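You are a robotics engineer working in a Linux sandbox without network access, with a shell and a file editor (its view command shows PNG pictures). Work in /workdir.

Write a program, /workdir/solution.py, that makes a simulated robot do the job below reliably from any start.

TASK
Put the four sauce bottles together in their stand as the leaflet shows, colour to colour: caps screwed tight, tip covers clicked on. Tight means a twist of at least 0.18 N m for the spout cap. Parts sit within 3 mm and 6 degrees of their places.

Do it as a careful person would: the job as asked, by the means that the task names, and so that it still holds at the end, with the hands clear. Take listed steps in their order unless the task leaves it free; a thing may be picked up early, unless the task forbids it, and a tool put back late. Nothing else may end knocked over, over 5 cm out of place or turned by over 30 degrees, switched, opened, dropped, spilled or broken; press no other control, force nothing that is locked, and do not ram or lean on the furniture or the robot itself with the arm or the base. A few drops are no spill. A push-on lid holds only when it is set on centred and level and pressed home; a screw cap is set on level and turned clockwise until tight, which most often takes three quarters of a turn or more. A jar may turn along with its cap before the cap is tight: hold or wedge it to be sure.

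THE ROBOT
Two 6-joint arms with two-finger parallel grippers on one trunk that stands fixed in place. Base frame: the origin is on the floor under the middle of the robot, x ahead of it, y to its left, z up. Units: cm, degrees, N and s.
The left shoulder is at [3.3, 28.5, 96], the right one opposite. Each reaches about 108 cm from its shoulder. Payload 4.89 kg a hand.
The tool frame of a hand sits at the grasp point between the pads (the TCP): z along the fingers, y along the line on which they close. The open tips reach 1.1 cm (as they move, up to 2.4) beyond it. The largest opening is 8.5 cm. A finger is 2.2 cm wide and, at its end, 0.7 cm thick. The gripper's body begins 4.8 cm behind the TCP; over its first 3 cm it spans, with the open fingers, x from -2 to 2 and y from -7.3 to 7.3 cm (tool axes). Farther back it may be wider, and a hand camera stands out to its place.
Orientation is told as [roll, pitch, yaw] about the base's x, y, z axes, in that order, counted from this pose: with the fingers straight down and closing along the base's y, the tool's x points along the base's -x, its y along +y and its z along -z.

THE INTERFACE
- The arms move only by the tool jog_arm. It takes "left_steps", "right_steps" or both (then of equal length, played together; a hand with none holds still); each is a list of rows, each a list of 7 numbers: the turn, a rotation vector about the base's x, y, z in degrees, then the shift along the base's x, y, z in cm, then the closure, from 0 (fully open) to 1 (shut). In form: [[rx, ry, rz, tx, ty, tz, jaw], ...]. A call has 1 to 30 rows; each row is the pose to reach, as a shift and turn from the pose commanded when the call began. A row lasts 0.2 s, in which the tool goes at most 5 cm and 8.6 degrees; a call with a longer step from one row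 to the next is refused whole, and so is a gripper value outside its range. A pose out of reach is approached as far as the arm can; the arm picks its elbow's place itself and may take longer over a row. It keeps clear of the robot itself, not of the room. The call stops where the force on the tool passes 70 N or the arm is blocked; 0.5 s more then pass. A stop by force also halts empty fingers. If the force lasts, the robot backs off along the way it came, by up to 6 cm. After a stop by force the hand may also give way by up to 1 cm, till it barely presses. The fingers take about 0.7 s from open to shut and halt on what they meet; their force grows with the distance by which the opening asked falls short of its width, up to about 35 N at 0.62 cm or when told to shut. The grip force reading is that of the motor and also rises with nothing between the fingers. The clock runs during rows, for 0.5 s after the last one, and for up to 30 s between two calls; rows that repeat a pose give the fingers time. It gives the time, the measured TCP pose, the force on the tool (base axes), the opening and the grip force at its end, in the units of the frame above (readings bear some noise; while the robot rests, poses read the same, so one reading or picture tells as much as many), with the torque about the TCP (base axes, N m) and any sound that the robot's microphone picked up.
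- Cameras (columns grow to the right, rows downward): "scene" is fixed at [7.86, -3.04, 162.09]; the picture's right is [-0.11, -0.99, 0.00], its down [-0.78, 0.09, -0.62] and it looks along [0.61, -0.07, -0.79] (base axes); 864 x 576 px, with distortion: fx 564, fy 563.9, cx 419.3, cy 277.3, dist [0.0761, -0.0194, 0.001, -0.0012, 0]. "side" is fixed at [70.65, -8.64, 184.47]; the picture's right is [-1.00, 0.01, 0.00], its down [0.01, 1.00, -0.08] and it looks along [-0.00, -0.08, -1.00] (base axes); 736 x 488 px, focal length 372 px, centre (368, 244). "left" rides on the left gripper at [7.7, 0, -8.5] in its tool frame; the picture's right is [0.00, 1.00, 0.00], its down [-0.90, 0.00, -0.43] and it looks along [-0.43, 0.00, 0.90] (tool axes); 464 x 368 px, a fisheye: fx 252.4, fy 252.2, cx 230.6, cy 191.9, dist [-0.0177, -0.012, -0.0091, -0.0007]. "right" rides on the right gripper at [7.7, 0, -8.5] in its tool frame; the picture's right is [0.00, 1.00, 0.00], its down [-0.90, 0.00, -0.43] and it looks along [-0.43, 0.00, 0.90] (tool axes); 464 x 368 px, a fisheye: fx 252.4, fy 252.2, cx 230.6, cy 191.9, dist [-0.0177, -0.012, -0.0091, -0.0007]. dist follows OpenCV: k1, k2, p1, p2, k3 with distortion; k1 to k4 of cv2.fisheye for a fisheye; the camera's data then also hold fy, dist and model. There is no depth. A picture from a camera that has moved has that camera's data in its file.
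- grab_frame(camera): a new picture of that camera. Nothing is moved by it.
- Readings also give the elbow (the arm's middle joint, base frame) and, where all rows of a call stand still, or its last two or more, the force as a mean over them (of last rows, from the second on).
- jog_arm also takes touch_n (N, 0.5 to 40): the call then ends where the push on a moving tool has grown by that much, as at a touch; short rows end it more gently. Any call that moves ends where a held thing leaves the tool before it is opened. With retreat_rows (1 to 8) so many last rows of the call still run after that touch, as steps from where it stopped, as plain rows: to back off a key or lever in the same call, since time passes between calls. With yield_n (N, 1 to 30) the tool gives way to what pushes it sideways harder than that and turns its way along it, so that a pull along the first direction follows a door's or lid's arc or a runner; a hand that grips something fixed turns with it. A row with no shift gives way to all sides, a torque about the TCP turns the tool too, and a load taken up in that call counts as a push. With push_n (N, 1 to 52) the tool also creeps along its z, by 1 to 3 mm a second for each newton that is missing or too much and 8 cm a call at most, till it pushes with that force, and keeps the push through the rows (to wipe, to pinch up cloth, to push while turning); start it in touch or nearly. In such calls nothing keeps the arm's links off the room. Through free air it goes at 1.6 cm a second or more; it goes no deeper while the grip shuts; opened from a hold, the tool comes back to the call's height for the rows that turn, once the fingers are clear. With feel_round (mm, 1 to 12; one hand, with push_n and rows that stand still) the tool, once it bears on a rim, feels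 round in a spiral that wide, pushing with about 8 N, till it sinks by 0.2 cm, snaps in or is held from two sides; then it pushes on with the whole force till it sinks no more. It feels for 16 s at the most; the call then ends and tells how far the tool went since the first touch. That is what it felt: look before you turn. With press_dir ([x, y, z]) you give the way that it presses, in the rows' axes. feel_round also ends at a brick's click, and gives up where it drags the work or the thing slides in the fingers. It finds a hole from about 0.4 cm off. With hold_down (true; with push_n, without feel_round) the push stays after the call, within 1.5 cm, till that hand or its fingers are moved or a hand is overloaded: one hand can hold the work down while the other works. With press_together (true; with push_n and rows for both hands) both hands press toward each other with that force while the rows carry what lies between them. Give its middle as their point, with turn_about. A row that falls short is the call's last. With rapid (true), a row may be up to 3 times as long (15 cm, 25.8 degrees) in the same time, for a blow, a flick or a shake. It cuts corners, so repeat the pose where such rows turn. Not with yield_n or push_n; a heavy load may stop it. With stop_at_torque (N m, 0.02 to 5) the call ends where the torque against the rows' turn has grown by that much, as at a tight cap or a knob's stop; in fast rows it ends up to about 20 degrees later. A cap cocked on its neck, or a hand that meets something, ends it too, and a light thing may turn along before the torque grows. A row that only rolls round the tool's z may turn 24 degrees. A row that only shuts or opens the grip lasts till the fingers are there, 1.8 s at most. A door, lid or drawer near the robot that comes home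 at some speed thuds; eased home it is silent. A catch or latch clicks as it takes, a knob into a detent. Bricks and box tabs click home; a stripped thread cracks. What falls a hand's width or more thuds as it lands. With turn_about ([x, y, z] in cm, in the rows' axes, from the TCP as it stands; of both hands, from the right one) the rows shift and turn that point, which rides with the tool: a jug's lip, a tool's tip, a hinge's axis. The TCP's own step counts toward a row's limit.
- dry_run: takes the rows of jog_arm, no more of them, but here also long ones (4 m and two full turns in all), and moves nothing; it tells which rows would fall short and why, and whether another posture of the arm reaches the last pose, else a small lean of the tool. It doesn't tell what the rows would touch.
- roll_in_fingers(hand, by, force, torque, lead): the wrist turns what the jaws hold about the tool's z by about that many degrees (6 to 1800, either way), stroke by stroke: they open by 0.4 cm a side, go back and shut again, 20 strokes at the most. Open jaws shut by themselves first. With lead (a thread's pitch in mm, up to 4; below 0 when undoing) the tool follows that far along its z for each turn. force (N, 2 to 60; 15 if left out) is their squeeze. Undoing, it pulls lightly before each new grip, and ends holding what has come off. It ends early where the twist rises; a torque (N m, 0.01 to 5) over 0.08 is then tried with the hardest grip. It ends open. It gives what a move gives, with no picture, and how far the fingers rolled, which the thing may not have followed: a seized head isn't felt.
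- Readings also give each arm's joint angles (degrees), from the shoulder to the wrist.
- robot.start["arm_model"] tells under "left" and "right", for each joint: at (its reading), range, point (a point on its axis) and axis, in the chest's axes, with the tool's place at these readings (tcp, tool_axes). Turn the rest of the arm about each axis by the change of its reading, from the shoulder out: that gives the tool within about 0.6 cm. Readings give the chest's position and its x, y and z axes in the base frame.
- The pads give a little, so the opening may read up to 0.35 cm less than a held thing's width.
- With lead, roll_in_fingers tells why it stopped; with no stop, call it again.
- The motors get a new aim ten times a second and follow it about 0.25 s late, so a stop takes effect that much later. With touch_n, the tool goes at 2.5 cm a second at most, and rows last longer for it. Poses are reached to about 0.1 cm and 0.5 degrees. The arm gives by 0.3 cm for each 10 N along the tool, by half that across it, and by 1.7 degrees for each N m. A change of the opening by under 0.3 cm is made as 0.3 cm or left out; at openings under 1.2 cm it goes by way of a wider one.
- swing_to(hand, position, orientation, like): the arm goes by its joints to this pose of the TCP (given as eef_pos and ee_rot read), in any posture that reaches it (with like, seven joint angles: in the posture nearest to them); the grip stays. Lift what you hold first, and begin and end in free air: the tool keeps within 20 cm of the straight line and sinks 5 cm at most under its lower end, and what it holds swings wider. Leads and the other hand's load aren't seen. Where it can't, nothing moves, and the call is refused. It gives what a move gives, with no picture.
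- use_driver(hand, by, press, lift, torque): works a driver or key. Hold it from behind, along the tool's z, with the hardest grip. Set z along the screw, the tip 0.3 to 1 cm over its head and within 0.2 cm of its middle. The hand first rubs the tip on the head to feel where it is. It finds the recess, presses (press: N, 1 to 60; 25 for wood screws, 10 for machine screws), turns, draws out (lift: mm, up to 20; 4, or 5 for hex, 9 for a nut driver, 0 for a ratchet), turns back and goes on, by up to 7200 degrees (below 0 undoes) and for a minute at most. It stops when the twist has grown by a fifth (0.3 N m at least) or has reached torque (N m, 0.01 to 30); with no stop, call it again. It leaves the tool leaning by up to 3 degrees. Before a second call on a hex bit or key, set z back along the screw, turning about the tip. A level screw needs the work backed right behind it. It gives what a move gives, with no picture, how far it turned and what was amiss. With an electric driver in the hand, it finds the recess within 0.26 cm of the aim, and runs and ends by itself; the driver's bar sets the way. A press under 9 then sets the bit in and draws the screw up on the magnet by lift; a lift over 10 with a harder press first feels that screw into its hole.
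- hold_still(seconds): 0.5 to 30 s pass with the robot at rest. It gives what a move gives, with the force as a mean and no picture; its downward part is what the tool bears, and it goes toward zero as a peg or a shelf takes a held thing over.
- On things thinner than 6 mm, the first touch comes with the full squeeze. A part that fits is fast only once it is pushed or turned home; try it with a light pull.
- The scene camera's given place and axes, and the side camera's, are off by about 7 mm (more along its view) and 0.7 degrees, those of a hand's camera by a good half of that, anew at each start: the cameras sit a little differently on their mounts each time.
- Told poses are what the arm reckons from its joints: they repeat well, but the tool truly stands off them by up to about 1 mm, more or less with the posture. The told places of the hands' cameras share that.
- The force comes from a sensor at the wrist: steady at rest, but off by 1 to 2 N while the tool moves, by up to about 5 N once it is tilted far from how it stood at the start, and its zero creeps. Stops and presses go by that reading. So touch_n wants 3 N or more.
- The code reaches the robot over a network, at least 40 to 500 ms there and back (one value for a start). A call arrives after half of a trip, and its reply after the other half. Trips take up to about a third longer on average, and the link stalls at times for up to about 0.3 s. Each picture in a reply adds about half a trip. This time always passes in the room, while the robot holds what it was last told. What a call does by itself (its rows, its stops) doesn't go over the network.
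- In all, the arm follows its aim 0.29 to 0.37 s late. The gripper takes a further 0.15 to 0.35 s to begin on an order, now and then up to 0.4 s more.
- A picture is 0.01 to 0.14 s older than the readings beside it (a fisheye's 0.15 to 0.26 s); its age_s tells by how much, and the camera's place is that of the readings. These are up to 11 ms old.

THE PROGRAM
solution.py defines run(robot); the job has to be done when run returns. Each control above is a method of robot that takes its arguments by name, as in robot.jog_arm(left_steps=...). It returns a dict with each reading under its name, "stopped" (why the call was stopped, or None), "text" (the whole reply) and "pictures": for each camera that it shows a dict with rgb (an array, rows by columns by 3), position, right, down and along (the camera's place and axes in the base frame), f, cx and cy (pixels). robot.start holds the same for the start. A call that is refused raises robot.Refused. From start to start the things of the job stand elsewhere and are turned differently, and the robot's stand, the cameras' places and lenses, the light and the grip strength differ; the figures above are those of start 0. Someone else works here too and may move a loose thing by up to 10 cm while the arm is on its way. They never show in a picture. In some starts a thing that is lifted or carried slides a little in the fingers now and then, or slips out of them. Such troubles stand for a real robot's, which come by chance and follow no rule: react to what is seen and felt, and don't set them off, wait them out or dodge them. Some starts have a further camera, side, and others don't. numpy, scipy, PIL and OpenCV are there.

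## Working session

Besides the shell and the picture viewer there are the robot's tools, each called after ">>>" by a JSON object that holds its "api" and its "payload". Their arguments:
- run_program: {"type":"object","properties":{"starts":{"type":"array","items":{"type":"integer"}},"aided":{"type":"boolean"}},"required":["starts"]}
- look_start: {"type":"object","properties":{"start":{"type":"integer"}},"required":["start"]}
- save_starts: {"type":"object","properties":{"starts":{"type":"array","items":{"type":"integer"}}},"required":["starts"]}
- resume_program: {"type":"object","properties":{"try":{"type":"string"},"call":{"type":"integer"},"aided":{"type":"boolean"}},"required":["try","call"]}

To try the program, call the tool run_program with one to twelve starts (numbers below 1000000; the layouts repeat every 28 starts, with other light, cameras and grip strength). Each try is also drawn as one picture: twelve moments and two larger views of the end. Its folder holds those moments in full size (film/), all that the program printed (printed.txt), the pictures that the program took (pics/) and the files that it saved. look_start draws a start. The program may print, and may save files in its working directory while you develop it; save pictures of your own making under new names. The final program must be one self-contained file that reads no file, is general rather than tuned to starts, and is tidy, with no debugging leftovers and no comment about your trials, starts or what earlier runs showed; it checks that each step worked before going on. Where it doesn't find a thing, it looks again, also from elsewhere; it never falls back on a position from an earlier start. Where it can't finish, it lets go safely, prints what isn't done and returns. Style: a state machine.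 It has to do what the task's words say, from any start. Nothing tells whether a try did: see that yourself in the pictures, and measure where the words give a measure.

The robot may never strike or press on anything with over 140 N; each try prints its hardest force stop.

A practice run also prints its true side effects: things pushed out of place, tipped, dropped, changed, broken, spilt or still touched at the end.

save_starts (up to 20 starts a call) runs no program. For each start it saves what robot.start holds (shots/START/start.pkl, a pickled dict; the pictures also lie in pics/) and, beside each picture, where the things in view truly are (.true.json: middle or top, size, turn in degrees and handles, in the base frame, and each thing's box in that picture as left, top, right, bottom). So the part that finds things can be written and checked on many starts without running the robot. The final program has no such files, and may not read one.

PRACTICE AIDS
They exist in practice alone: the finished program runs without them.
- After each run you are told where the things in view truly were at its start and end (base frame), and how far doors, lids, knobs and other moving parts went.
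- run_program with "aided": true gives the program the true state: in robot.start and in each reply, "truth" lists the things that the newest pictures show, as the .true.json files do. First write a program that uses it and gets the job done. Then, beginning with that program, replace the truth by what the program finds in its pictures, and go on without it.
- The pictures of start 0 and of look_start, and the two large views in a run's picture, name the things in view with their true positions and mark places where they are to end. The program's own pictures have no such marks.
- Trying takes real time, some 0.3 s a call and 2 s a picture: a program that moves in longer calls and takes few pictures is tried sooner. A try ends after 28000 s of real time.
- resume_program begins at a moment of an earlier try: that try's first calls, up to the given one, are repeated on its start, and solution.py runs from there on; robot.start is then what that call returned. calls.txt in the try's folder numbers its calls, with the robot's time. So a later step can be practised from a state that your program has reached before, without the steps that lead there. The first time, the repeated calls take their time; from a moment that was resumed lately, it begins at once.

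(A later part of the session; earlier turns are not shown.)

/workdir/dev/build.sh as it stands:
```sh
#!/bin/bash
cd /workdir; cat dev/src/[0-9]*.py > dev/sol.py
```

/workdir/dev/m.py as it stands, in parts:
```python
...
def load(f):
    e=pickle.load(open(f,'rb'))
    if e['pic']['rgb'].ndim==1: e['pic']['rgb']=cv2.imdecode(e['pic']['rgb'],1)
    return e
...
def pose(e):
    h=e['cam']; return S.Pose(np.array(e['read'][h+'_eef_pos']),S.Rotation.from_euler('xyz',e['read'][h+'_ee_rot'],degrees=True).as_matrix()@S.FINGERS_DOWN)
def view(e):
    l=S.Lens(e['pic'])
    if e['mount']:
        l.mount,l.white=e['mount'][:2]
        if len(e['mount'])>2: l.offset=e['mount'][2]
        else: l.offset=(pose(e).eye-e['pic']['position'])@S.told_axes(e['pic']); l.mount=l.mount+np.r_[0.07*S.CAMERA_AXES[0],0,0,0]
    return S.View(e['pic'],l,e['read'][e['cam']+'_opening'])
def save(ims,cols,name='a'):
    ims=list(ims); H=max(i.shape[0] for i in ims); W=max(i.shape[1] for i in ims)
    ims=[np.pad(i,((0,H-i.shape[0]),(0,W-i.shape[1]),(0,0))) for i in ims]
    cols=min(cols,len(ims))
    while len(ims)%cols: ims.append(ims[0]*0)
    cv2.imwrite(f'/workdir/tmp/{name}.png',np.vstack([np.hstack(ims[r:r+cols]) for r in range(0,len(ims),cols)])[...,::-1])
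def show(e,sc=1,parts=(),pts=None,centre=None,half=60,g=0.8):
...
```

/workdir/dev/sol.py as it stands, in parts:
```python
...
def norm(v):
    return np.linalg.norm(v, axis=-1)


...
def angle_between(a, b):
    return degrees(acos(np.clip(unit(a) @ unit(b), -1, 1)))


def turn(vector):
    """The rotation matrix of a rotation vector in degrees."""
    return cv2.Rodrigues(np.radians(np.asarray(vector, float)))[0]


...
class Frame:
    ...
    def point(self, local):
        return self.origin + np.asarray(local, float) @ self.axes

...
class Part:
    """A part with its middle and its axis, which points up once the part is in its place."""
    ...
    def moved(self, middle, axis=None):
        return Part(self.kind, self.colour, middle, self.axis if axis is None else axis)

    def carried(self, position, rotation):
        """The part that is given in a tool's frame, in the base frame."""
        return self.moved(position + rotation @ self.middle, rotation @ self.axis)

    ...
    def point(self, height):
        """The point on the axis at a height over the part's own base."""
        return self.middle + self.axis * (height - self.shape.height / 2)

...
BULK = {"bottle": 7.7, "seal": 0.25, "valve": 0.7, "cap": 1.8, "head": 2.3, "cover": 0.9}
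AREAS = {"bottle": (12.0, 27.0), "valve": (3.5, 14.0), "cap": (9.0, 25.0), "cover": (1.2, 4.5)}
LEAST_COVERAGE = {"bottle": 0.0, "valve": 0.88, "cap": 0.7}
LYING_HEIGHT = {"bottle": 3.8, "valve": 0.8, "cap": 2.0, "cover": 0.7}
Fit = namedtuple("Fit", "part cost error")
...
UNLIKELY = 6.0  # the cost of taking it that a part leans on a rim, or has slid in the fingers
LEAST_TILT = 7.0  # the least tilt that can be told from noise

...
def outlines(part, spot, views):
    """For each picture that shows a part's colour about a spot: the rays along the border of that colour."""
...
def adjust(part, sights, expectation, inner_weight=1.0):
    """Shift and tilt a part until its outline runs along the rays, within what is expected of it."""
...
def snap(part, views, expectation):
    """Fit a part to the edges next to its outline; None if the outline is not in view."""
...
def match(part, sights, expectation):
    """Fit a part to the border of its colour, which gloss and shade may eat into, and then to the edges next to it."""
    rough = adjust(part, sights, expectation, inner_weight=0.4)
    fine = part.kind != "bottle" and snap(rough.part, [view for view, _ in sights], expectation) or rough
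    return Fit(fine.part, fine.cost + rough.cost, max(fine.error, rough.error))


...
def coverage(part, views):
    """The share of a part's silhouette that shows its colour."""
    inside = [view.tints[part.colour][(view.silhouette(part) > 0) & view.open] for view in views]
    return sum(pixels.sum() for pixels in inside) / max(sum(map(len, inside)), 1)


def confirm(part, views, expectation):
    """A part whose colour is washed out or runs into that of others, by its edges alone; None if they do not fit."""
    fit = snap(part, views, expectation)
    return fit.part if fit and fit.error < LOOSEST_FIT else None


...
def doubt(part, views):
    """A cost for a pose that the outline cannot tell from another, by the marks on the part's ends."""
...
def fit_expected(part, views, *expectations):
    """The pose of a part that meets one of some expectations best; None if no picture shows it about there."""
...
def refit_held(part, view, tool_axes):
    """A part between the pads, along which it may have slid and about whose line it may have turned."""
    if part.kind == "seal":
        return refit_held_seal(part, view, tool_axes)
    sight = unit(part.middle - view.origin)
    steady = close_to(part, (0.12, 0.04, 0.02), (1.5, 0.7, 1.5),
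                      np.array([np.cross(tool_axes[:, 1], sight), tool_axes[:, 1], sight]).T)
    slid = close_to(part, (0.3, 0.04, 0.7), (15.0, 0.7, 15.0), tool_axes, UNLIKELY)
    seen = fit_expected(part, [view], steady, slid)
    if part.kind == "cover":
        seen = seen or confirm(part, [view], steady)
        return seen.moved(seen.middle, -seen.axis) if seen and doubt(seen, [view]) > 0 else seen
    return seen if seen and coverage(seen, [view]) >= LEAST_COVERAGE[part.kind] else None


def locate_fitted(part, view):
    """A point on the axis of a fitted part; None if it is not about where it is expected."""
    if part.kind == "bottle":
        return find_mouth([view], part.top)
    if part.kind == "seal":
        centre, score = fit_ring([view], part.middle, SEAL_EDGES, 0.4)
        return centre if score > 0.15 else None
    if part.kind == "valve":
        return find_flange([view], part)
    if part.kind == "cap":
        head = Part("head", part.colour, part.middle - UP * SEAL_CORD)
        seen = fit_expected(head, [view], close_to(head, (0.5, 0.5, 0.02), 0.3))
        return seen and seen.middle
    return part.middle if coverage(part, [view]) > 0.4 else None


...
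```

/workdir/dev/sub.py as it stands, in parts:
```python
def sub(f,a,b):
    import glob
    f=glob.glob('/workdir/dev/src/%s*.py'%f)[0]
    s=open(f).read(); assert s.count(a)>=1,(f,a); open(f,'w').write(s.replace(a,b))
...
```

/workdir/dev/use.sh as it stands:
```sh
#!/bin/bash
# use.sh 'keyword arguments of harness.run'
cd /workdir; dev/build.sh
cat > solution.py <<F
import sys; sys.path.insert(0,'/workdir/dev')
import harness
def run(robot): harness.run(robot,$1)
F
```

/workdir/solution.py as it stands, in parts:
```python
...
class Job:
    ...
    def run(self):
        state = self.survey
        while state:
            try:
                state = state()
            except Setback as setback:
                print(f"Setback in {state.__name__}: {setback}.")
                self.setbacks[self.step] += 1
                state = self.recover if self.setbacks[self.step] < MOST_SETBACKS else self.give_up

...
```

```bash
cd /workdir/dev && cat sub.py && cat > /tmp/e1.py <<'EOF'
from sub import *
sub('5_','''    seen = fit_expected(part, [view], steady, slid)
    if part.kind == "cover":
        seen = seen or confirm(part, [view], steady)
        return seen.moved(seen.middle, -seen.axis) if seen and doubt(seen, [view]) > 0 else seen
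    return seen if seen and coverage(seen, [view]) >= LEAST_COVERAGE[part.kind] else None
''','''    if part.kind == "bottle":
        return fit_expected(part, [view], steady, slid)
    sights, guesses = outlines(part, part.point(BULK[part.kind]), [view]), [(part, steady), (part, slid)]
    guesses += [(adjust(part, sights, expected, INNER_WEIGHT).part, expected) for expected in (steady, slid) if sights]
    fits = filter(None, (snap(guess, [view], expected) for guess, expected in guesses))
    seen, _, error = min(fits, key=lambda fit: fit.cost, default=Fit(part, np.inf, np.inf))
    if error > 1.3 or coverage(seen, [view]) < LEAST_COVERAGE[part.kind]:
        return None
    return seen.moved(seen.middle, -seen.axis) if part.kind == "cover" and doubt(seen, [view]) > 0 else seen
''')
sub('5_','LEAST_COVERAGE = {"bottle": 0.0, "valve": 0.88, "cap": 0.7}','LEAST_COVERAGE = {"valve": 0.88, "cap": 0.7, "cover": 0.15}')
sub('5_','rough = adjust(part, sights, expectation, inner_weight=0.4)','rough = adjust(part, sights, expectation, INNER_WEIGHT)')
sub('5_','''LEAST_TILT = 7.0''','''INNER_WEIGHT = 0.4  # what a colour's border counts inside an outline, where gloss and shade may have eaten into it
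LEAST_TILT = 7.0''')
sub('5_','"""Fit a part to the border of its colour, which gloss and shade may eat into, and then to the edges next to it."""','"""Fit a part to the border of its colour, and then to the edges next to it."""')
EOF
./py /tmp/e1.py && ./build.sh && cat > /tmp/c18.py <<'EOF'
from m import *
D=pickle.load(open('/workdir/tmp/held.pkl','rb')); R={}
for i,e in enumerate(D):
    P=pose(e); v=view(e); h=e['held']; part=S.Part(h.kind,h.colour,h.middle,h.axis).carried(*P); T=P.rotation
    a=S.refit_held(part,v,T)
    if a is None or S.norm(a.middle-part.middle)>.25 or S.angle_between(a.axis,part.axis)>4:
        print(e['run'][-2:],e['n'],part,a and ((a.middle-part.middle)@T,S.angle_between(a.axis,part.axis))); continue
    if i%2: continue
    for name,dz,t in (('dz.3',.3,0),('dz.6',.6,0),('t12',0,12),('t-12',0,-12),('t25',0,25)):
        g=a.moved(a.middle+S.UP*dz,S.turn(T[:,1]*t)@a.axis); b=S.refit_held(g,v,T)
        R.setdefault((h.kind,name),[]).append((9,9,99) if b is None else (S.norm((b.point(0)-a.point(0))*S.FLAT),abs(b.middle[2]-a.middle[2]),S.angle_between(a.axis,b.axis)))
for k,r in sorted(R.items()): print(k,len(r),np.percentile(r,[50,80,100],axis=0).T.ravel())
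EOF
time ./py /tmp/c18.py
```

```text
def sub(f,a,b):
    import glob
    f=glob.glob('/workdir/dev/src/%s*.py'%f)[0]
    s=open(f).read(); assert s.count(a)>=1,(f,a); open(f,'w').write(s.replace(a,b))
def between(f,a,b,new):
    import glob
    f=glob.glob('/workdir/dev/src/%s*.py'%f)[0]
    s=open(f).read(); i=s.index(a); j=s.index(b,i) if b else len(s); open(f,'w').write(s[:i]+new+s[j:])
31 326 brown cap (array([-0.2 ,  0.01, -0.2 ]), 1.1517875096818417)
42 251 blue valve None
42 311 blue valve None
62 695 green cover (array([-0.  , -0.02, -0.04]), 4.144107554321662)
64 198 blue valve (array([-0.22, -0.  , -0.14]), 0.7680025682897139)
64 214 blue valve (array([-0.25,  0.  , -0.16]), 0.24987579555418513)
64 306 brown cap (array([-0.2 ,  0.01, -0.15]), 0.5754352429105125)
64 849 yellow cover (array([0.02, 0.01, 0.01]), 178.78309206688218)
68 766 brown cover (array([-0.01, -0.01, -0.16]), 7.056131961089758)
68 837 red cover (array([-0.03, -0.01, -0.02]), 4.445731404239512)
('cap', 'dz.3') 18 [0.05 0.06 0.09 0.12 0.16 0.18 1.37 1.75 2.  ]
('cap', 'dz.6') 18 [0.03 0.11 0.22 0.09 0.28 0.5  0.84 1.61 2.22]
('cap', 't-12') 18 [0.03 0.07 0.15 0.06 0.11 0.18 0.81 1.5  1.78]
('cap', 't12') 18 [0.04 0.05 0.32 0.06 0.11 0.14 1.52 2.75 9.54]
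('cap', 't25') 18 [ 1.23  1.26  1.31  0.07  0.08  0.12 25.2  25.43 25.97]
('cover', 'dz.3') 21 [0.04 0.06 0.09 0.29 0.29 0.3  1.   1.52 1.99]
('cover', 'dz.6') 21 [ 0.09  0.42  9.    0.57  0.59  9.    2.38  2.72 99.  ]
('cover', 't-12') 21 [ 0.04  0.23  0.54  0.04  0.12  0.27  1.77 11.2  13.61]
('cover', 't12') 21 [ 0.16  0.29  0.51  0.04  0.11  0.93  1.76 11.74 21.27]
('cover', 't25') 21 [ 0.38  0.42  0.72  0.    0.07  0.14 23.13 26.36 41.34]
('valve', 'dz.3') 22 [0.13 0.14 0.15 0.21 0.21 0.22 0.87 1.16 1.56]
('valve', 'dz.6') 22 [0.17 0.2  0.27 0.24 0.45 0.46 1.42 2.19 3.98]
('valve', 't-12') 22 [ 0.21  0.23  0.27  0.02  0.03  0.21 10.64 11.33 13.31]
('valve', 't12') 22 [ 0.24  0.25  0.27  0.03  0.03  0.21 12.37 12.89 13.12]
('valve', 't25') 22 [ 0.48  0.49  0.5   0.05  0.06  0.06 24.92 25.18 25.6 ]
real	0m55.972s
user	0m54.757s
sys	0m1.236s
```

```bash
cd /workdir/dev && cat > /tmp/c19.py <<'EOF'
from m import *
D=pickle.load(open('/workdir/tmp/held.pkl','rb')); ims=[]
for e in D:
    if (e['run'][-2:],e['n']) not in (('42',251),('68',766),('68',837),('62',695)): continue
    P=pose(e); v=view(e); h=e['held']; part=S.Part(h.kind,h.colour,h.middle,h.axis).carried(*P); T=P.rotation
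    S.LEAST_COVERAGE['valve']=0
    a=S.refit_held(part,v,T); print(e['n'],a and S.coverage(a,[v]))
    ims.append(show(dict(e,tag='%s %d'%(e['run'][-2:],e['n'])),3,[a or part],centre=part.middle,half=55))
    ims.append(show(dict(e,tag=''),3,[],centre=part.middle,half=55))
save(ims,4)
EOF
./py /tmp/c19.py
```

```text
251 0.8010915706488781
695 0.9514388489208633
766 0.9142053445850914
837 0.9829642248722317
```

View /workdir/tmp/a.png

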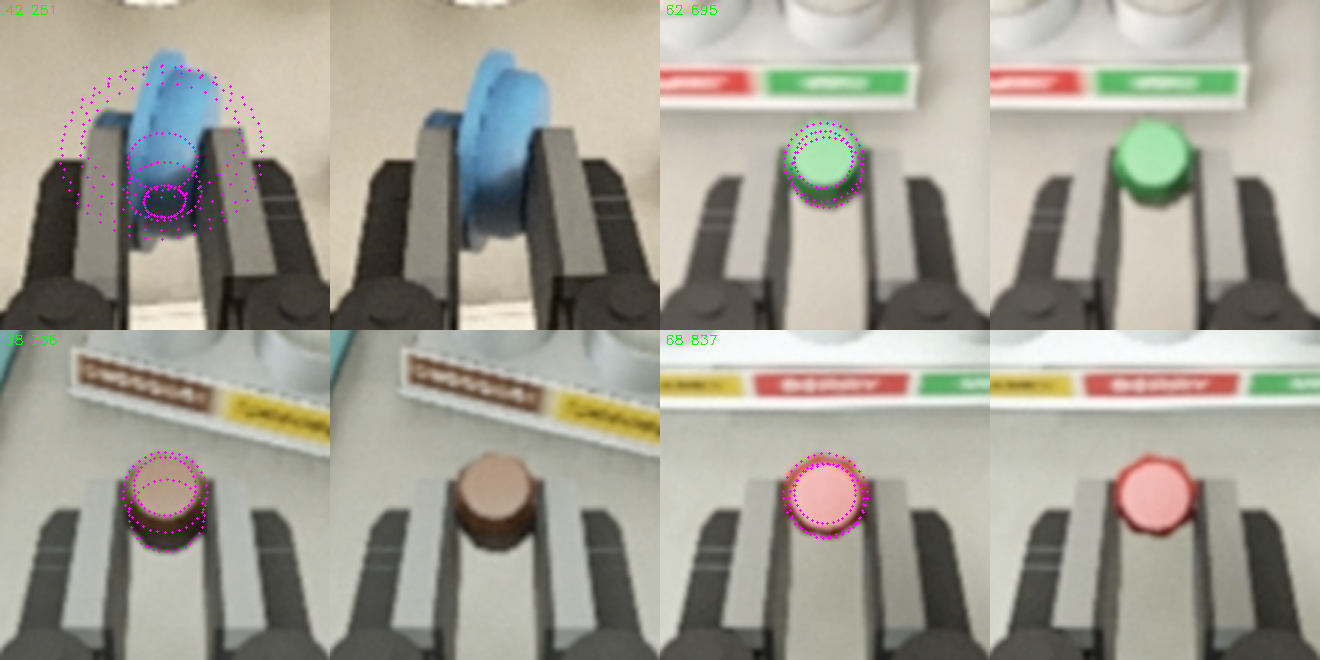

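```bash
cd /workdir/dev && cat > /tmp/e2.py <<'EOF'
from sub import *
sub('8_','''            except Setback as setback:
                print(f"Setback''','''            except (Setback, ValueError) as setback:  # the latter comes of a fit to a picture that shows too little
                print(f"Setback''')
EOF
./py /tmp/e2.py && cp ../solution.py ../tmp/good_043.py && ./use.sh "until='cap',drop={'bottle':1,'seal':3,'valve':3},limit=20,secs=20000" && cat src/3_vision* src/4_survey*
```

```text
# ------------------------------------------------------------------------------------ vision

# Straight stretches of the fully open gripper's outline (tool frame, the side y > 0), and how
# many points are taken along each.
GRIPPER_EDGES = (
    ((0.99, 4.33, 0.83), (1.01, 4.90, 0.86), 3), ((-1.06, 4.26, 1.03), (0.94, 4.25, 1.03), 5),
    ((-1.09, 4.26, -2.58), (-1.11, 4.26, 0.72), 7), ((0.75, 5.52, -0.95), (0.86, 5.50, -2.64), 4),
    ((0.80, 6.09, -3.25), (0.87, 6.52, -3.49), 3), ((1.24, 7.28, -4.47), (1.23, 7.10, -6.00), 6),
    ((1.21, 0.71, -4.98), (1.22, 1.26, -4.99), 4), ((1.15, 1.55, -5.17), (1.09, 1.56, -5.35), 2),
)
HUES = {"red": (-20, 10), "brown": (10, 35), "yellow": (35, 70), "green": (100, 162), "teal": (162, 200),
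        "blue": (200, 235)}
WIDEST_VIEW = 56.0

Blob = namedtuple("Blob", "ray solid_angle border wholeness")


def sample(image, pixels):
    return map_coordinates(image, [pixels[..., 1], pixels[..., 0]], order=1, mode="nearest")


def morph(mask, operation, size):
    return cv2.morphologyEx(mask.astype(np.uint8), operation, np.ones((size, size), np.uint8)) > 0


def borders(mask):
    return [line[:, 0] for line in cv2.findContours(mask.astype(np.uint8), cv2.RETR_EXTERNAL, cv2.CHAIN_APPROX_NONE)[0]]


def steepest(layers, spots, outward, reach):
    """Near each spot, along its outward direction: the place of the steepest edge, and that edge's step."""
    steps = span(reach, 0.25)
    profile = np.dstack([sample(layer, spots[:, None] + steps[:, None] * outward[:, None]) for layer in layers])
    rise, steps = profile[:, 6:] - profile[:, :-6], steps[3:-3]
    rise = norm(rise) if len(layers) > 1 else rise[..., 0]
    weight = np.maximum(rise - rise.max(1, keepdims=True) / 2, 0) * (np.abs(steps - steps[rise.argmax(1), None]) < 2)
    return spots + outward * (weight @ steps / (weight.sum(1) + 1e-9))[:, None], rise.max(1)


def told_axes(picture):
    return Rotation.from_matrix(np.array([picture["right"], picture["down"], picture["along"]]).T).as_matrix()


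class Lens:
    """The fisheye of a hand camera, and how it truly sits on its mount."""

    def __init__(self, picture):
        self.focal = np.array([picture["f"], picture.get("fy", picture["f"])])
        self.centre = np.array([picture["cx"], picture["cy"]])
        self.bend = picture["dist"]
        self.size = np.array(picture["rgb"].shape[1::-1])
        self.offset = np.zeros(3)  # from the told place to CAMERA_PLACE, in the camera's axes
        self.mount = np.zeros(6)  # from there to the true place and axes
        self.white = np.ones(3, np.float32)
        pixels = np.dstack(np.meshgrid(*map(np.arange, self.size)))
        self.field = self.rays(pixels)[..., 2] > cos(radians(WIDEST_VIEW))
        self.field[[0, -1]] = self.field[:, [0, -1]] = False

    def stretch(self, angle):
        return angle * (1 + sum(k * angle ** (2 * n + 2) for n, k in enumerate(self.bend)))

    def rays(self, pixels):
        offset, angles = (pixels - self.centre) / self.focal, np.linspace(0, 1.35, 400)
        angle = np.interp(norm(offset), self.stretch(angles), angles)[..., None]
        return np.concatenate([unit(offset) * np.sin(angle), np.cos(angle)], -1)

    def project(self, points):
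        """Pixels of points in the camera's own frame."""
        radius = norm(points[..., :2]) + 1e-9
        angle = np.minimum(np.arctan2(radius, points[..., 2]), 1.35)
        return self.centre + self.focal * points[..., :2] * (self.stretch(angle) / radius)[..., None]

    def project_tool(self, points, mount=None):
        """Pixels of points in the tool frame."""
        mount = self.mount if mount is None else mount
        return self.project(((points - CAMERA_PLACE) @ CAMERA_AXES - mount[:3]) @ turn(mount[3:]))

    def calibrate(self, pictures, poses):
        """Find the mount from the open gripper's outline, and the colour cast from grey things."""
        self.offset = np.mean([(pose.eye - p["position"]) @ told_axes(p) for p, pose in zip(pictures, poses)], 0)
        pixels = np.concatenate([p["rgb"][20:230:3, 60:400:3].reshape(-1, 3) for p in pictures]).astype(float)
        brightest = pixels.max(1)
        grey = pixels[(pixels.min(1) > 0.78 * brightest) & (brightest > 80) & (brightest < 240)]
        self.white = np.median(grey / grey.mean(1, keepdims=True), 0).astype(np.float32)

        image = np.max([p["rgb"].mean(-1) for p in pictures], 0)
        points, ways = [], []
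        for (start, end, count), side in product(GRIPPER_EDGES, (1, -1)):
            start, end = np.multiply(start, [1, side, 1]), np.multiply(end, [1, side, 1])
            points += [start + (end - start) * (n + 0.5) / count for n in range(count)]
            ways += [(end - start) * side] * count
        points = np.array(points)
        tangents = unit(self.project_tool(points + 1e-3 * np.array(ways)) - self.project_tool(points))
        outward = tangents[:, ::-1] * [1, -1]

        def contrast(mount):
            spots = self.project_tool(points, mount)
            return (sample(image, spots + 3 * outward) - sample(image, spots - 3 * outward)).mean()

        mount = max(grid(span(1, 0.1), span(1, 0.1), span(1.2, 0.3), [0], [0], [0]), key=contrast)
        for reach in (6, 4, 3):
            edges, steps = steepest([image], self.project_tool(points, mount), outward, reach)
            clear = (steps > 12) & (edges[:, 1] < self.size[1] - 4)

            def errors(trial):
                return np.r_[((self.project_tool(points, trial) - edges) * outward).sum(1)[clear], trial[3:] * 0.8]

            mount = least_squares(errors, mount, loss="soft_l1", f_scale=0.4).x
        self.mount = mount

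    def gripper_mask(self, opening):
        """The pixels that the hand's own fingers and palm cover."""
        inner, tip = opening / 2, reach_of_tips(opening)
        pad = grid([-1.1, 0, 1.1], [inner, inner + 0.7], [tip - 0.1, tip - 2, tip - 4])
        backing = grid([-1.0, 1.0], [inner + 0.7, inner + 1.35], [tip - 0.6, tip - 2, tip - 4])
        links = np.vstack([grid([-1.9, 1.9], [inner + 0.2, inner + 1.5, inner + 3.2], [tip - 4.1]),
                           grid([-1.9, 1.9], [1.0, 4.0, 7.2], [-8.0])])
        palm = grid([-1.5, 1.5], [-3.2, -1.6, 0], [-4.8, -7.5])
        mask = np.zeros(self.size[::-1], np.uint8)
        for corners, side in product((pad, backing, links, palm), (1, -1)):
            hull = cv2.convexHull(self.project_tool(corners * [1, side, 1]).round().astype(np.int32))
            cv2.fillConvexPoly(mask, hull, 1)
        return morph(mask, cv2.MORPH_DILATE, 3)


class View:
    """A hand camera's picture, with its pixels sorted by colour."""

    def __init__(self, picture, lens, opening):
        self.lens = lens
        self.origin = picture["position"] + told_axes(picture) @ (lens.offset + lens.mount[:3])
        self.axes = told_axes(picture) @ turn(lens.mount[3:])
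        self.open = lens.field & ~lens.gripper_mask(opening)
        self.rgb = cv2.GaussianBlur(picture["rgb"].astype(np.float32), (0, 0), 0.6) / lens.white
        hue, saturation, value = cv2.split(cv2.cvtColor(self.rgb, cv2.COLOR_RGB2HSV))
        hue = (hue + 30) % 360 - 30
        self.layers = np.sqrt(np.moveaxis(self.rgb, -1, 0))
        self.light = np.log(self.rgb[..., 1:].mean(-1) + 12)
        self.chroma = saturation * value / 100
        self.tints, self.colours, self.known_blobs = {}, {}, {}
        for name, (low, high) in HUES.items():
            self.tints[name] = (hue >= low) & (hue < high) & self.open & (saturation > 0.11)
            tinted = self.tints[name] & (saturation > 0.16) & (self.chroma > 0.04)
            strong = morph(tinted & (saturation > 0.3) & (self.chroma > 0.09), cv2.MORPH_OPEN, 2)
            self.colours[name] = morph(strong, cv2.MORPH_DILATE, 5) & tinted

    def project(self, points):
        return self.lens.project((points - self.origin) @ self.axes)

    def rays(self, pixels):
        return self.lens.rays(pixels) @ self.axes.T

    def under(self, mask, pixels):
        pixels = np.clip(pixels.round().astype(int), 0, self.lens.size - 1)
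        return mask[pixels[..., 1], pixels[..., 0]]

    def shows(self, points, colour=None):
        """Whether points lie in the open part of the picture, and on a colour if one is given."""
        return self.under(self.colours[colour] if colour else self.open, self.project(points))

    def scale(self, point):
        """Centimetres per pixel at a point."""
        return norm(point - self.origin) / self.lens.focal[0]

    def on_level(self, rays, z):
        return self.origin + rays * ((z - self.origin[2]) / np.minimum(rays[..., 2], -0.05))[..., None]

    def blobs(self, colour):
        if colour not in self.known_blobs:
            mask = morph(morph(self.colours[colour], cv2.MORPH_CLOSE, 3), cv2.MORPH_OPEN, 3)
            self.known_blobs[colour] = [self.blob(border) for border in borders(mask)]
        return self.known_blobs[colour]

    def blob(self, border, reach=3):
        """The blob whose border runs along the steepest edges close to a closed line of pixels."""
        free = self.under(self.open, border[:, None] + grid([-1, 0, 1], [-1, 0, 1])).all(1)
        outward = unit(np.roll(border, -2, 0) - np.roll(border, 2, 0))[:, ::-1] * [-1, 1]
        border = steepest(self.layers, border + 0.3 * outward, outward, reach)[0]
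        moments = cv2.moments(border.astype(np.float32))
        middle = np.array([moments["m10"], moments["m01"]]) / max(moments["m00"], 1e-6)
        return Blob(self.rays(middle), moments["m00"] / self.lens.focal.prod(), self.rays(border[free]), free.mean())

    def silhouette(self, part):
        """The pixels that a part would cover."""
        mask = np.zeros(self.open.shape, np.uint8)
        circles = self.project(part.circles(part.shape.outline, 24)).round().astype(np.int32)
        for pair in zip(circles, circles[1:]):
            cv2.fillConvexPoly(mask, cv2.convexHull(np.vstack(pair)), 1)
        return mask


# ------------------------------------------------------------- finding things by their edges

def edge(start, end, step, count=24):
    """A pattern of point pairs along a line: the first of each is brighter and lies a step off it."""
    points = np.linspace(start, end, count)
    return np.array([points + step, points - step])


def ring(bright, dark, count=32):
    """A pattern of point pairs on two circles."""
    ways = np.array([heading(360 * n / count) for n in range(count)])
    return np.array([ways * bright, ways * dark])


def contrast(views, pairs, layer="light", limit=9.0):
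    """The mean step between the paired points of patterns (..., 2, count, 3)."""
    total = seen = 0
    for view in views:
        pixels = view.project(pairs)
        shown = view.under(view.open, pixels).all(-2)
        values = sample(getattr(view, layer), pixels)
        total = total + (np.clip(values[..., 0, :] - values[..., 1, :], -limit, limit) * shown).sum(-1)
        seen = seen + shown.sum(-1)
    return total / np.maximum(seen, 0.6 * pairs.shape[-2])


def search(pattern, score, frame, ranges, rounds=2):
    """The frame, shifted and turned within ranges of (half, step) for u, v and yaw, where a pattern scores best."""
    halves, steps = np.array(ranges, float).T
    best = np.zeros(3)
    for _ in range(rounds + 1):
        trials = best + grid(*map(span, halves, steps))
        shape = (-1,) + (1,) * (pattern.ndim - 1)
        flat = (pattern[..., 0] + 1j * pattern[..., 1]) * np.exp(1j * np.radians(trials[:, 2])).reshape(shape)
        flat += (trials[:, 0] + 1j * trials[:, 1]).reshape(shape)
        scores = score(frame.point(np.stack(np.broadcast_arrays(flat.real, flat.imag, pattern[..., 2]), -1)))
        best = trials[scores.argmax()]
        halves, steps = np.minimum(halves, steps), steps / 3
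    return Frame(frame.point([*best[:2], 0]), frame.yaw + best[2]), scores.max()


FIXED = (0, 1)
LABEL_UPWARD = np.array([0, sin(radians(LABEL_LEAN)), cos(radians(LABEL_LEAN))])
LABEL_SPOTS = STAND_LABELS[:, None] + np.array([[u, 0, 0] + LABEL_UPWARD * w
                                                 for u in np.linspace(-2.8, 2.8, 5) for w in (-0.6, 0.6)])


def label_cover(views, spots):
    """For the spots (..., 4, count, 3) of the stand's labels: how well each colour covers each label."""
    cover = []
    for colour in SAUCES:
        shares = [view.under(view.tints[colour], view.project(spots)).mean(-1) for view in views]
        cover.append(np.sort(shares, 0)[-2:].mean(0))
    return np.stack(cover, -1)


def find_stand(views, order=None):
    """The stand's frame and the order of its colours, from the row of labels; None if it is not in view."""
    orders = np.array([[SAUCES.index(name) for name in order]] if order else list(permutations(range(4))))
    pitch, guesses = STAND_LABELS[1, 0] - STAND_LABELS[0, 0], []
    for view in views:
        spots = [(colour, view.on_level(blob.ray, TABLE_TOP + STAND_LABELS[0, 2]))
                 for colour in SAUCES for blob in view.blobs(colour)]
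        for (first, a), (second, b) in combinations(spots, 2):
            if first != second and abs(norm(a - b) - pitch) < 1.0:
                yaw = azimuth_of(b - a if np.cross(b - a, a)[2] > 0 else a - b)
                between = Frame(at_height((a + b) / 2, TABLE_TOP), yaw)
                guesses += [Frame(between.point([n * pitch, -STAND_LABELS[0, 1], 0]), yaw) for n in (-1, 0, 1)]
    if not guesses:
        return None

    def score(spots):
        return label_cover(views, spots)[..., range(4), orders].mean(-1).max(-1)

    guess = guesses[score(np.array([frame.point(LABEL_SPOTS) for frame in guesses])).argmax()]
    stand = search(LABEL_SPOTS, score, guess, [(0.9, 0.3), (0.9, 0.3), (4, 2)], rounds=0)[0]
    cover = label_cover(views, stand.point(LABEL_SPOTS))[range(4), orders]
    best = cover.sum(1).argmax()
    if (np.sort(cover[best])[:2] < (0 if order else 0.35, 0.55)).any():
        return None
    return refine_stand(views, stand), [SAUCES[n] for n in orders[best]]


def refine_stand(views, stand):
    """The stand's frame, to a fraction of a pixel, from the borders of its labels."""
    gap = 1.3 * min(view.scale(stand.origin) for view in views)
    borders = []
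    for label, side in product(STAND_LABELS, (1, -1)):
        long_side = label + side * LABEL_HALF[1] * LABEL_UPWARD + [[-2.8, 0, 0], [2.8, 0, 0]]
        short_side = label + [side * LABEL_HALF[0], 0, 0] + np.outer((-0.5, 0.5), LABEL_UPWARD)
        borders += [edge(*long_side, -side * gap * unit([0, 1, 0.4]), 5), edge(*short_side, [-side * gap, 0, 0], 3)]
    return search(np.concatenate(borders, 1), lambda pairs: contrast(views, pairs, "chroma"), stand,
                  [(3.0, 0.15), (0.6, 0.15), (1.5, 0.75)])[0]


def find_table(views, stand):
    """The table's frame, at its front left corner, and its width up to the wall."""
    def score(pairs):
        return contrast(views, pairs, limit=0.5)

    front = search(edge([-35, 0, 0], [35, 0, 0], [0, 0.5, 0]), score, Frame(stand.point([0, -22, 0]), stand.yaw),
                   [FIXED, (14, 0.5), (30, 1.0)], rounds=1)[0]
    table = search(edge([0, 2, 0], [0, 45, 0], [0.5, 0, 0]), score, Frame(front.point([-44, 0, 0]), front.yaw),
                   [(16, 0.4), FIXED, FIXED], rounds=1)[0]
    seam = np.concatenate([edge([side, 1, 0], [side, 60, 0], [side, 0, 0], 60) for side in (0.6, -0.6)], 1)
    wall = search(seam, lambda pairs: contrast(views, pairs, limit=0.1), Frame(table.point([97, 0, 0]), table.yaw),
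                  [(7, 0.25), FIXED, FIXED], rounds=1)[0]
    return table, table.local(wall.origin)[0]


def find_leaflet(views, table, width):
    """The frame at the middle of the leaflet's lower edge."""
    def score(pairs):
        return contrast(views, pairs, limit=0.25)

    half, upward = LEAFLET_WIDTH / 2, np.array([0, sin(radians(LEAFLET_LEAN)), cos(radians(LEAFLET_LEAN))])
    foot = edge([-15, 0, 0], [15, 0, 0], [0, 0.35, 0], 20)
    sides = [edge([side * half, 0, 0] + upward, [side * half, 0, 0] + 10 * upward, [-side * 0.35, 0, 0], 8)
             for side in (1, -1)]
    leaflet = Frame(table.point([width / 2 - 4, 47, 0]), table.yaw)
    leaflet = search(foot, score, leaflet, [FIXED, (11, 0.35), (21, 1.5)], rounds=1)[0]
    return search(np.concatenate([foot] + sides, 1), score, leaflet, [(16, 0.35), FIXED, FIXED], rounds=1)[0]


MAP_STEP = 0.2


def table_map(room, z):
    """A lattice of points over the table, as rows and columns."""
    columns, rows = np.meshgrid(np.arange(0, room.table_width, MAP_STEP), np.arange(0, TABLE_DEPTH, MAP_STEP))
    return room.table.point(np.dstack([columns, rows, np.full_like(rows, z - TABLE_TOP)]))


def find_trays(views, room):
    spots = table_map(room, TRAY_RIM)
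    teal = sum(view.shows(spots, "teal").astype(int) for view in views)
    seen = sum(view.shows(spots).astype(int) for view in views)
    mask = morph(teal > 0.5 * seen, cv2.MORPH_OPEN, 5).astype(np.uint8)
    trays = []
    for contour in cv2.findContours(mask, cv2.RETR_EXTERNAL, cv2.CHAIN_APPROX_SIMPLE)[0]:
        middle, size, yaw = cv2.minAreaRect(contour)
        if min(size) * MAP_STEP > 12:
            frame = Frame(room.table.point([*np.multiply(middle, MAP_STEP), 0]), room.table.yaw + yaw)
            trays.append((frame, np.multiply(size, MAP_STEP / 2)))
    return trays


def ring_map(view, spots, bright, dark):
    """For each spot of a lattice: how much brighter than a dark circle the bright circles are, all round."""
    pixels = view.project(spots)
    light, reach = sample(view.light, pixels), round(max(*bright, dark) / MAP_STEP) + 1
    steps = []
    for radius in bright:
        for sector in np.split(ring(radius, dark, 36), 6, axis=1):
            kernel = np.zeros((2 * reach + 1, 2 * reach + 1), np.float32)
            for circle, sign in zip((sector[..., :2] / MAP_STEP).round().astype(int) + reach, (1, -1)):
                np.add.at(kernel, tuple(circle.T), sign / len(circle))
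            steps.append(cv2.filter2D(light, -1, kernel))
    shown = morph(view.under(view.open, pixels), cv2.MORPH_ERODE, 2 * reach - 3)
    return np.sort(steps, 0)[1] * shown


def peaks(scores, spots, least, apart):
    """The spots with the highest scores, best first."""
    found, scores = [], scores.copy()
    while scores.max() > least and len(found) < 25:
        found.append(spots[np.unravel_index(scores.argmax(), scores.shape)])
        scores[norm(spots - found[-1]) < apart] = 0
    return found


def find_seals(views, room):
    """Dark rings that lie on the ribs, the trays or the table."""
    found = []
    for floor in (RIB_TOP, TABLE_TOP + 0.3):
        spots = table_map(room, floor + SEAL_CORD)
        scores = np.sort([ring_map(view, spots, (1.2, 2.9), SEAL_RADIUS) for view in views], 0)[-2:].mean(0)
        for spot in peaks(scores * (room.to_stand(spots) > 1.5), spots, 0.17, 3.5):
            if all(norm(spot - seal.middle) > 3.5 for seal in found):
                found.append(Part("seal", "black", spot))
    return found


def bottle_wall(view, foot, heights):
    """Pixels of the side of a standing bottle that faces a camera, a row for each height; None if not in view."""
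    facing = unit((view.origin - foot) * FLAT)
    rim = np.array([foot + BOTTLE_RADIUS * facing @ turn(UP * angle) for angle in span(56, 14)])
    pixels = view.project(np.array([rim + UP * height for height in heights]))
    steep = angle_between(view.origin - foot - UP * LABEL_BAND[1], UP) < 10
    return None if steep or not view.under(view.open, pixels).all() else pixels


def label_evidence(views, foot):
    """How much darker than its body the label of a bottle that stands here is, and how well each colour covers it."""
    steps, covers = [], [np.zeros(4)]
    for view in views:
        pixels = bottle_wall(view, foot, (LABEL_BAND[0] + 0.8, LABEL_BAND[1] - 0.8, 3.0, 4.2, 11.0))
        if pixels is not None:
            pale = np.log(sample(view.rgb.min(-1), pixels) + 12).mean(1)
            steps.append(np.clip(min(pale[2:4].mean(), pale[4]) - pale[:2].mean(), 0, 0.4))
            covers.append([view.under(view.colours[colour], pixels[:2]).mean() for colour in SAUCES])
    return sum(steps) / max(len(steps), 2), np.sort(covers, 0)[-2:].mean(0)


def find_bottles(views, room):
    """Bottles that stand outside the stand: a dark mouth in a white ring, with a label below."""
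    feet = table_map(room, TABLE_TOP)
    feet[..., 2] = room.floor_under(feet)
    rings = np.array([ring_map(view, feet + UP * BOTTLE_HEIGHT, (NECK_RADIUS,), 1.15) for view in views])
    scores = rings.clip(0, 0.3).sum(0) / np.maximum((rings != 0).sum(0), 2.5) * (room.to_stand(feet) > 2)
    likely = []
    for foot in peaks(scores, feet, 0.04, 2.5):
        step, cover = label_evidence(views, foot)
        likely.append((scores[norm(feet - foot) == 0][0] * step * 10 * (cover + 0.1), foot))
    if not likely:
        return []
    fitness = np.array([fitness for fitness, _ in likely])
    return [Part("bottle", SAUCES[colour], likely[n][1] + UP * BOTTLE_HEIGHT / 2)
            for n, colour in zip(*linear_sum_assignment(np.sqrt(fitness), maximize=True)) if fitness[n, colour] > 0.02]
```

>>> {"api": "run_program", "payload": {"starts": [69,71], "aided": true}}

```text
start 69: the program ran to its end; ended at 1402 s after 552 calls; force stops 0; side effects: none; picture: runs/044_start69/film.png
truly, at the start (base frame, cm): bottle stand middle [69.3, -2.4, 74.4], turned -44.0 degrees; chocolate bottle middle [50.4, 21.3, 79.1], turned -45.0 degrees; neck seal middle [41.6, 19.5, 73.6], turned -45.0 degrees; drip valve middle [78.3, -35.0, 73.0], turned -165.0 degrees; caramel bottle middle [74.1, 8.5, 78.5], turned -157.0 degrees; neck seal middle [47.9, 13.2, 73.6], turned -45.0 degrees; drip valve middle [89.7, -23.3, 73.6], turned -44.0 degrees; berry bottle middle [58.3, -10.4, 78.5], turned -38.0 degrees; neck seal middle [40.2, 11.7, 73.6], turned -45.0 degrees; drip valve middle [65.6, -23.8, 73.0], turned -162.0 degrees; mint bottle middle [52.0, 31.4, 79.1], turned -11.0 degrees; neck seal middle [47.2, 5.4, 73.6], turned -45.0 degrees; drip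 valve middle [89.8, -47.0, 73.0], turned -63.0 degrees; spout cap middle [70.4, -32.9, 73.7], turned -107.0 degrees; tip cover middle [88.8, -38.0, 73.3], turned -169.0 degrees; spout cap middle [97.0, -42.5, 74.2], turned -89.0 degrees
truly, at the end (base frame, cm): bottle stand middle [69.3, -2.4, 74.4], turned -44.0 degrees; chocolate bottle middle [62.2, 5.4, 79.5], turned 88.0 degrees; neck seal middle [77.6, -9.3, 84.4], turned 141.0 degrees; drip valve middle [62.2, 5.4, 86.3], turned 1.0 degrees; caramel bottle middle [67.4, 0.6, 79.5], turned -141.0 degrees; neck seal middle [67.5, 0.6, 84.4], turned 145.0 degrees; drip valve middle [77.5, -9.3, 86.3], turned 45.0 degrees; berry bottle middle [72.5, -4.3, 79.5], turned -23.0 degrees; neck seal middle [72.6, -4.2, 84.4], turned 66.0 degrees; drip valve middle [72.5, -4.3, 86.3], turned -115.0 degrees; mint bottle middle [77.6, -9.3, 79.5], turned -25.0 degrees; neck seal middle [62.2, 5.4, 84.5], turned 49.0 degrees; drip valve middle [67.5, 0.6, 86.3], turned 58.0 degrees; spout cap middle [70.4, -32.9, 73.7], turned -107.0 degrees; tip cover middle [88.5, -38.3, 73.3], turned -129.0 degrees; spout cap middle [97.0, -42.5, 74.2], turned -89.0 degrees

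Setback in bring: the black seal has slipped.
    169 search
    173 [48.   13.09 73.65] tilt 0 az 0 right fit 0 lean 0
    184 bring ['heard: thud'] stopped in row 20 (right hand): the held thing left the tool
Setback in bring: the black seal has slipped.
[187] red seal t=470.6
    187 [52.82 14.61 73.65] tilt 0 az 0 right fit 0 lean 0
    injected drop 198 seal
    198 bring ['heard: thud'] None
Setback in bring: the black seal has slipped.
    201 search
    208 [64.91 20.57 73.29] tilt 12 az -133 right fit 0 lean 15
[237] green seal t=603.8
    237 [54.55 16.29 73.65] tilt 0 az 0 right fit 0 lean 0
Setback in pick_up: the fingers have closed to 0.0 cm on the black seal.
[248] green seal t=629.5
    254 search
    262 [54.98 18.66 72.85] tilt 0 az 0 right fit 1 lean 0
Setback in pick_up: the black seal has moved.
[276] yellow seal t=714.6
    283 search
    302 [54.99 18.67 72.85] tilt 0 az 0 right fit 1 lean 0
Setback in pick_up: the black seal has moved.
[312] yellow seal t=815.8
    312 [55.   18.66 72.85] tilt 0 az 0 right fit 1 lean 0
Setback in pick_up: the black seal has moved.
[321] green seal t=835.0
    321 [54.96 18.65 72.85] tilt 0 az 0 right fit 1 lean 0
[346] yellow seal t=892.2
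    346 [78.48 16.74 72.25] tilt 0 az 0 left fit 1 lean 0
[372] brown valve t=959.9
    372 [ 65.63 -23.82  72.99] tilt 1 az 160 right fit 0 lean 0
    injected drop 384 valve
    384 bring ['heard: thud'] None
Setback in bring: the blue valve has slipped.
    387 search
    391 [ 78.26 -34.99  73.02] tilt 2 az 170 right fit 0 lean 0
[412] yellow valve t=1057.0
    412 [ 89.81 -23.32  73.6 ] tilt 1 az 175 right fit 0 lean 0
    injected drop 420 valve
    420 bring ['heard: thud'] None
Setback in bring: the blue valve has slipped.
    423 search
    427 [ 89.74 -46.95  73.02] tilt 2 az 143 right fit 0 lean 0
[450] red valve t=1142.8
    450 [ 67.21 -19.37  72.98] tilt 143 az -47 right raise 1 lean 60
    injected drop 460 valve
    460 set_aside ['heard: thud'] None
Setback in set_aside: the blue valve has slipped.
    463 search
    467 [ 83.06 -31.53  73.58] tilt 144 az -124 right raise 1 lean 60
    484 [ 85.62 -30.21  73.62] tilt 2 az 129 right fit 0 lean 0
[504] green valve t=1282.7
    504 [ 86.27 -19.91  73.58] tilt 143 az 96 right move 1 lean 9
    518 [ 82.51 -24.83  73.58] tilt 144 az 163 right raise 1 lean 52
    534 [ 82.66 -25.27  73.6 ] tilt 1 az 172 right fit 0 lean 0
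[552] brown cap t=1401.7
stopped by harness
calls 552 t 1401.7 cpu 81 setbacks 12

start 71: the program ran to its end; ended at 956 s after 459 calls; force stops 0; side effects: none; picture: runs/044_start71/film.png
truly, at the start (base frame, cm): bottle stand middle [72.4, 8.1, 74.4], turned -43.0 degrees; chocolate bottle middle [54.0, 31.9, 79.1], turned -45.0 degrees; neck seal middle [45.1, 30.1, 73.6], turned -45.0 degrees; drip valve middle [81.0, -24.1, 73.0], turned 42.0 degrees; caramel bottle middle [55.7, 42.6, 79.1], turned -166.0 degrees; neck seal middle [51.5, 23.8, 73.6], turned -45.0 degrees; drip valve middle [94.2, -11.5, 73.6], turned -43.0 degrees; berry bottle middle [59.2, 1.2, 78.5], turned -73.0 degrees; neck seal middle [43.7, 22.3, 73.6], turned -45.0 degrees; drip valve middle [69.6, -14.4, 73.0], turned -56.0 degrees; mint bottle middle [64.2, 32.8, 79.1], turned -142.0 degrees; neck seal middle [50.8, 16.0, 73.6], turned -45.0 degrees; drip valve middle [65.5, -8.3, 73.0], turned -86.0 degrees; spout cap middle [84.9, 18.4, 73.7], turned 124.0 degrees; tip cover middle [83.3, -29.3, 72.7], turned -13.0 degrees; spout cap middle [94.7, -34.4, 74.2], turned 174.0 degrees
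truly, at the end (base frame, cm): bottle stand middle [72.4, 8.1, 74.4], turned -43.0 degrees; chocolate bottle middle [65.2, 16.0, 79.5], turned 85.0 degrees; neck seal middle [80.8, 1.3, 84.4], turned -52.0 degrees; drip valve middle [75.6, 6.2, 86.3], turned -11.0 degrees; caramel bottle middle [70.4, 11.1, 79.5], turned -150.0 degrees; neck seal middle [70.5, 11.1, 84.4], turned 45.0 degrees; drip valve middle [80.8, 1.3, 86.3], turned 71.0 degrees; berry bottle middle [75.6, 6.2, 79.5], turned -57.0 degrees; neck seal middle [75.6, 6.2, 84.4], turned 47.0 degrees; drip valve middle [65.2, 16.0, 86.3], turned 80.0 degrees; mint bottle middle [80.8, 1.3, 79.5], turned -93.0 degrees; neck seal middle [65.3, 15.9, 86.0], turned 79.0 degrees; drip valve middle [70.4, 11.1, 86.3], turned 32.0 degrees; spout cap middle [84.9, 18.4, 73.7], turned 124.0 degrees; tip cover middle [83.3, -29.3, 72.7], turned -13.0 degrees; spout cap middle [94.7, -34.4, 74.2], turned 174.0 degrees
rown bottle t=39.3
    21 [53.91 31.97 79.1 ] tilt 0 az 0 right fit 0 lean 0
    injected drop 31 bottle
    31 bring ['heard: thud'] None
Setback in bring: the brown bottle has slipped.
    34 search
    41 [51.65 35.8  79.1 ] tilt 0 az 0 left fit 0 lean 0
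[62] yellow bottle t=136.4
    62 [55.76 42.58 79.1 ] tilt 0 az 0 left fit 0 lean 0
[81] red bottle t=168.9
    81 [59.24  1.26 78.5 ] tilt 0 az 0 right fit 0 lean 0
[99] green bottle t=209.1
    99 [64.26 32.8  79.1 ] tilt 0 az 0 left fit 0 lean 0
[121] brown seal t=253.9
    121 [50.78 15.95 73.65] tilt 0 az 0 right fit 0 lean 0
    injected drop 133 seal
    133 bring ['heard: thud'] None
Setback in bring: the black seal has slipped.
    136 search
    144 [54.31 17.05 73.29] tilt 12 az 22 right fit 1 lean 13
[177] yellow seal t=385.6
    177 [44.89 29.95 73.65] tilt 0 az 0 right fit 0 lean 0
    injected drop 186 seal
Setback in bring: the black seal has slipped.
    189 search
    196 [51.15 23.53 73.65] tilt 0 az 0 right fit 0 lean 0
[222] red seal t=489.7
    222 [44.34 29.35 73.65] tilt 0 az 0 right fit 0 lean 0
    injected drop 230 seal
    230 bring ['heard: thud'] None
Setback in bring: the black seal has slipped.
    233 search
    241 [43.39 22.17 73.65] tilt 0 az 0 right fit 0 lean 0
[268] green seal t=596.7
    268 [59.   25.11 73.65] tilt 0 az 0 right fit 0 lean 0
[292] brown valve t=641.4
    292 [ 81.09 -24.07  73.  ] tilt 1 az -179 right fit 0 lean 0
    injected drop 301 valve
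    301 bring ['heard: thud'] None
Setback in bring: the blue valve has slipped.
    304 search
    308 [ 69.54 -14.32  73.01] tilt 2 az 121 right fit 0 lean 0
[335] yellow valve t=717.9
    335 [65.5  -8.25 73.  ] tilt 1 az -155 right fit 0 lean 0
    injected drop 343 valve
    343 bring ['heard: thud'] None
Setback in bring: the blue valve has slipped.
    346 search
    350 [68.58 -4.03 73.02] tilt 2 az 165 right fit 0 lean 0
[372] red valve t=784.8
    372 [ 94.34 -11.37  73.59] tilt 0 az -149 right raise 0 lean 8
    injected drop 380 valve
    380 set_aside ['heard: thud'] None
Setback in set_aside: the blue valve has slipped.
    383 search
    387 [ 84.29 -14.65  73.58] tilt 144 az -163 right raise 1 lean 52
    407 [61.74 -0.87 73.02] tilt 2 az -178 right fit 0 lean 0
[428] green valve t=895.0
    428 [ 93.91 -10.03  73.58] tilt 144 az 153 right raise 1 lean 46
    442 [63.05  0.18 73.  ] tilt 1 az -176 right fit 0 lean 0
[459] brown cap t=955.6
stopped by harness
calls 459 t 955.6 cpu 51 setbacks 7
```

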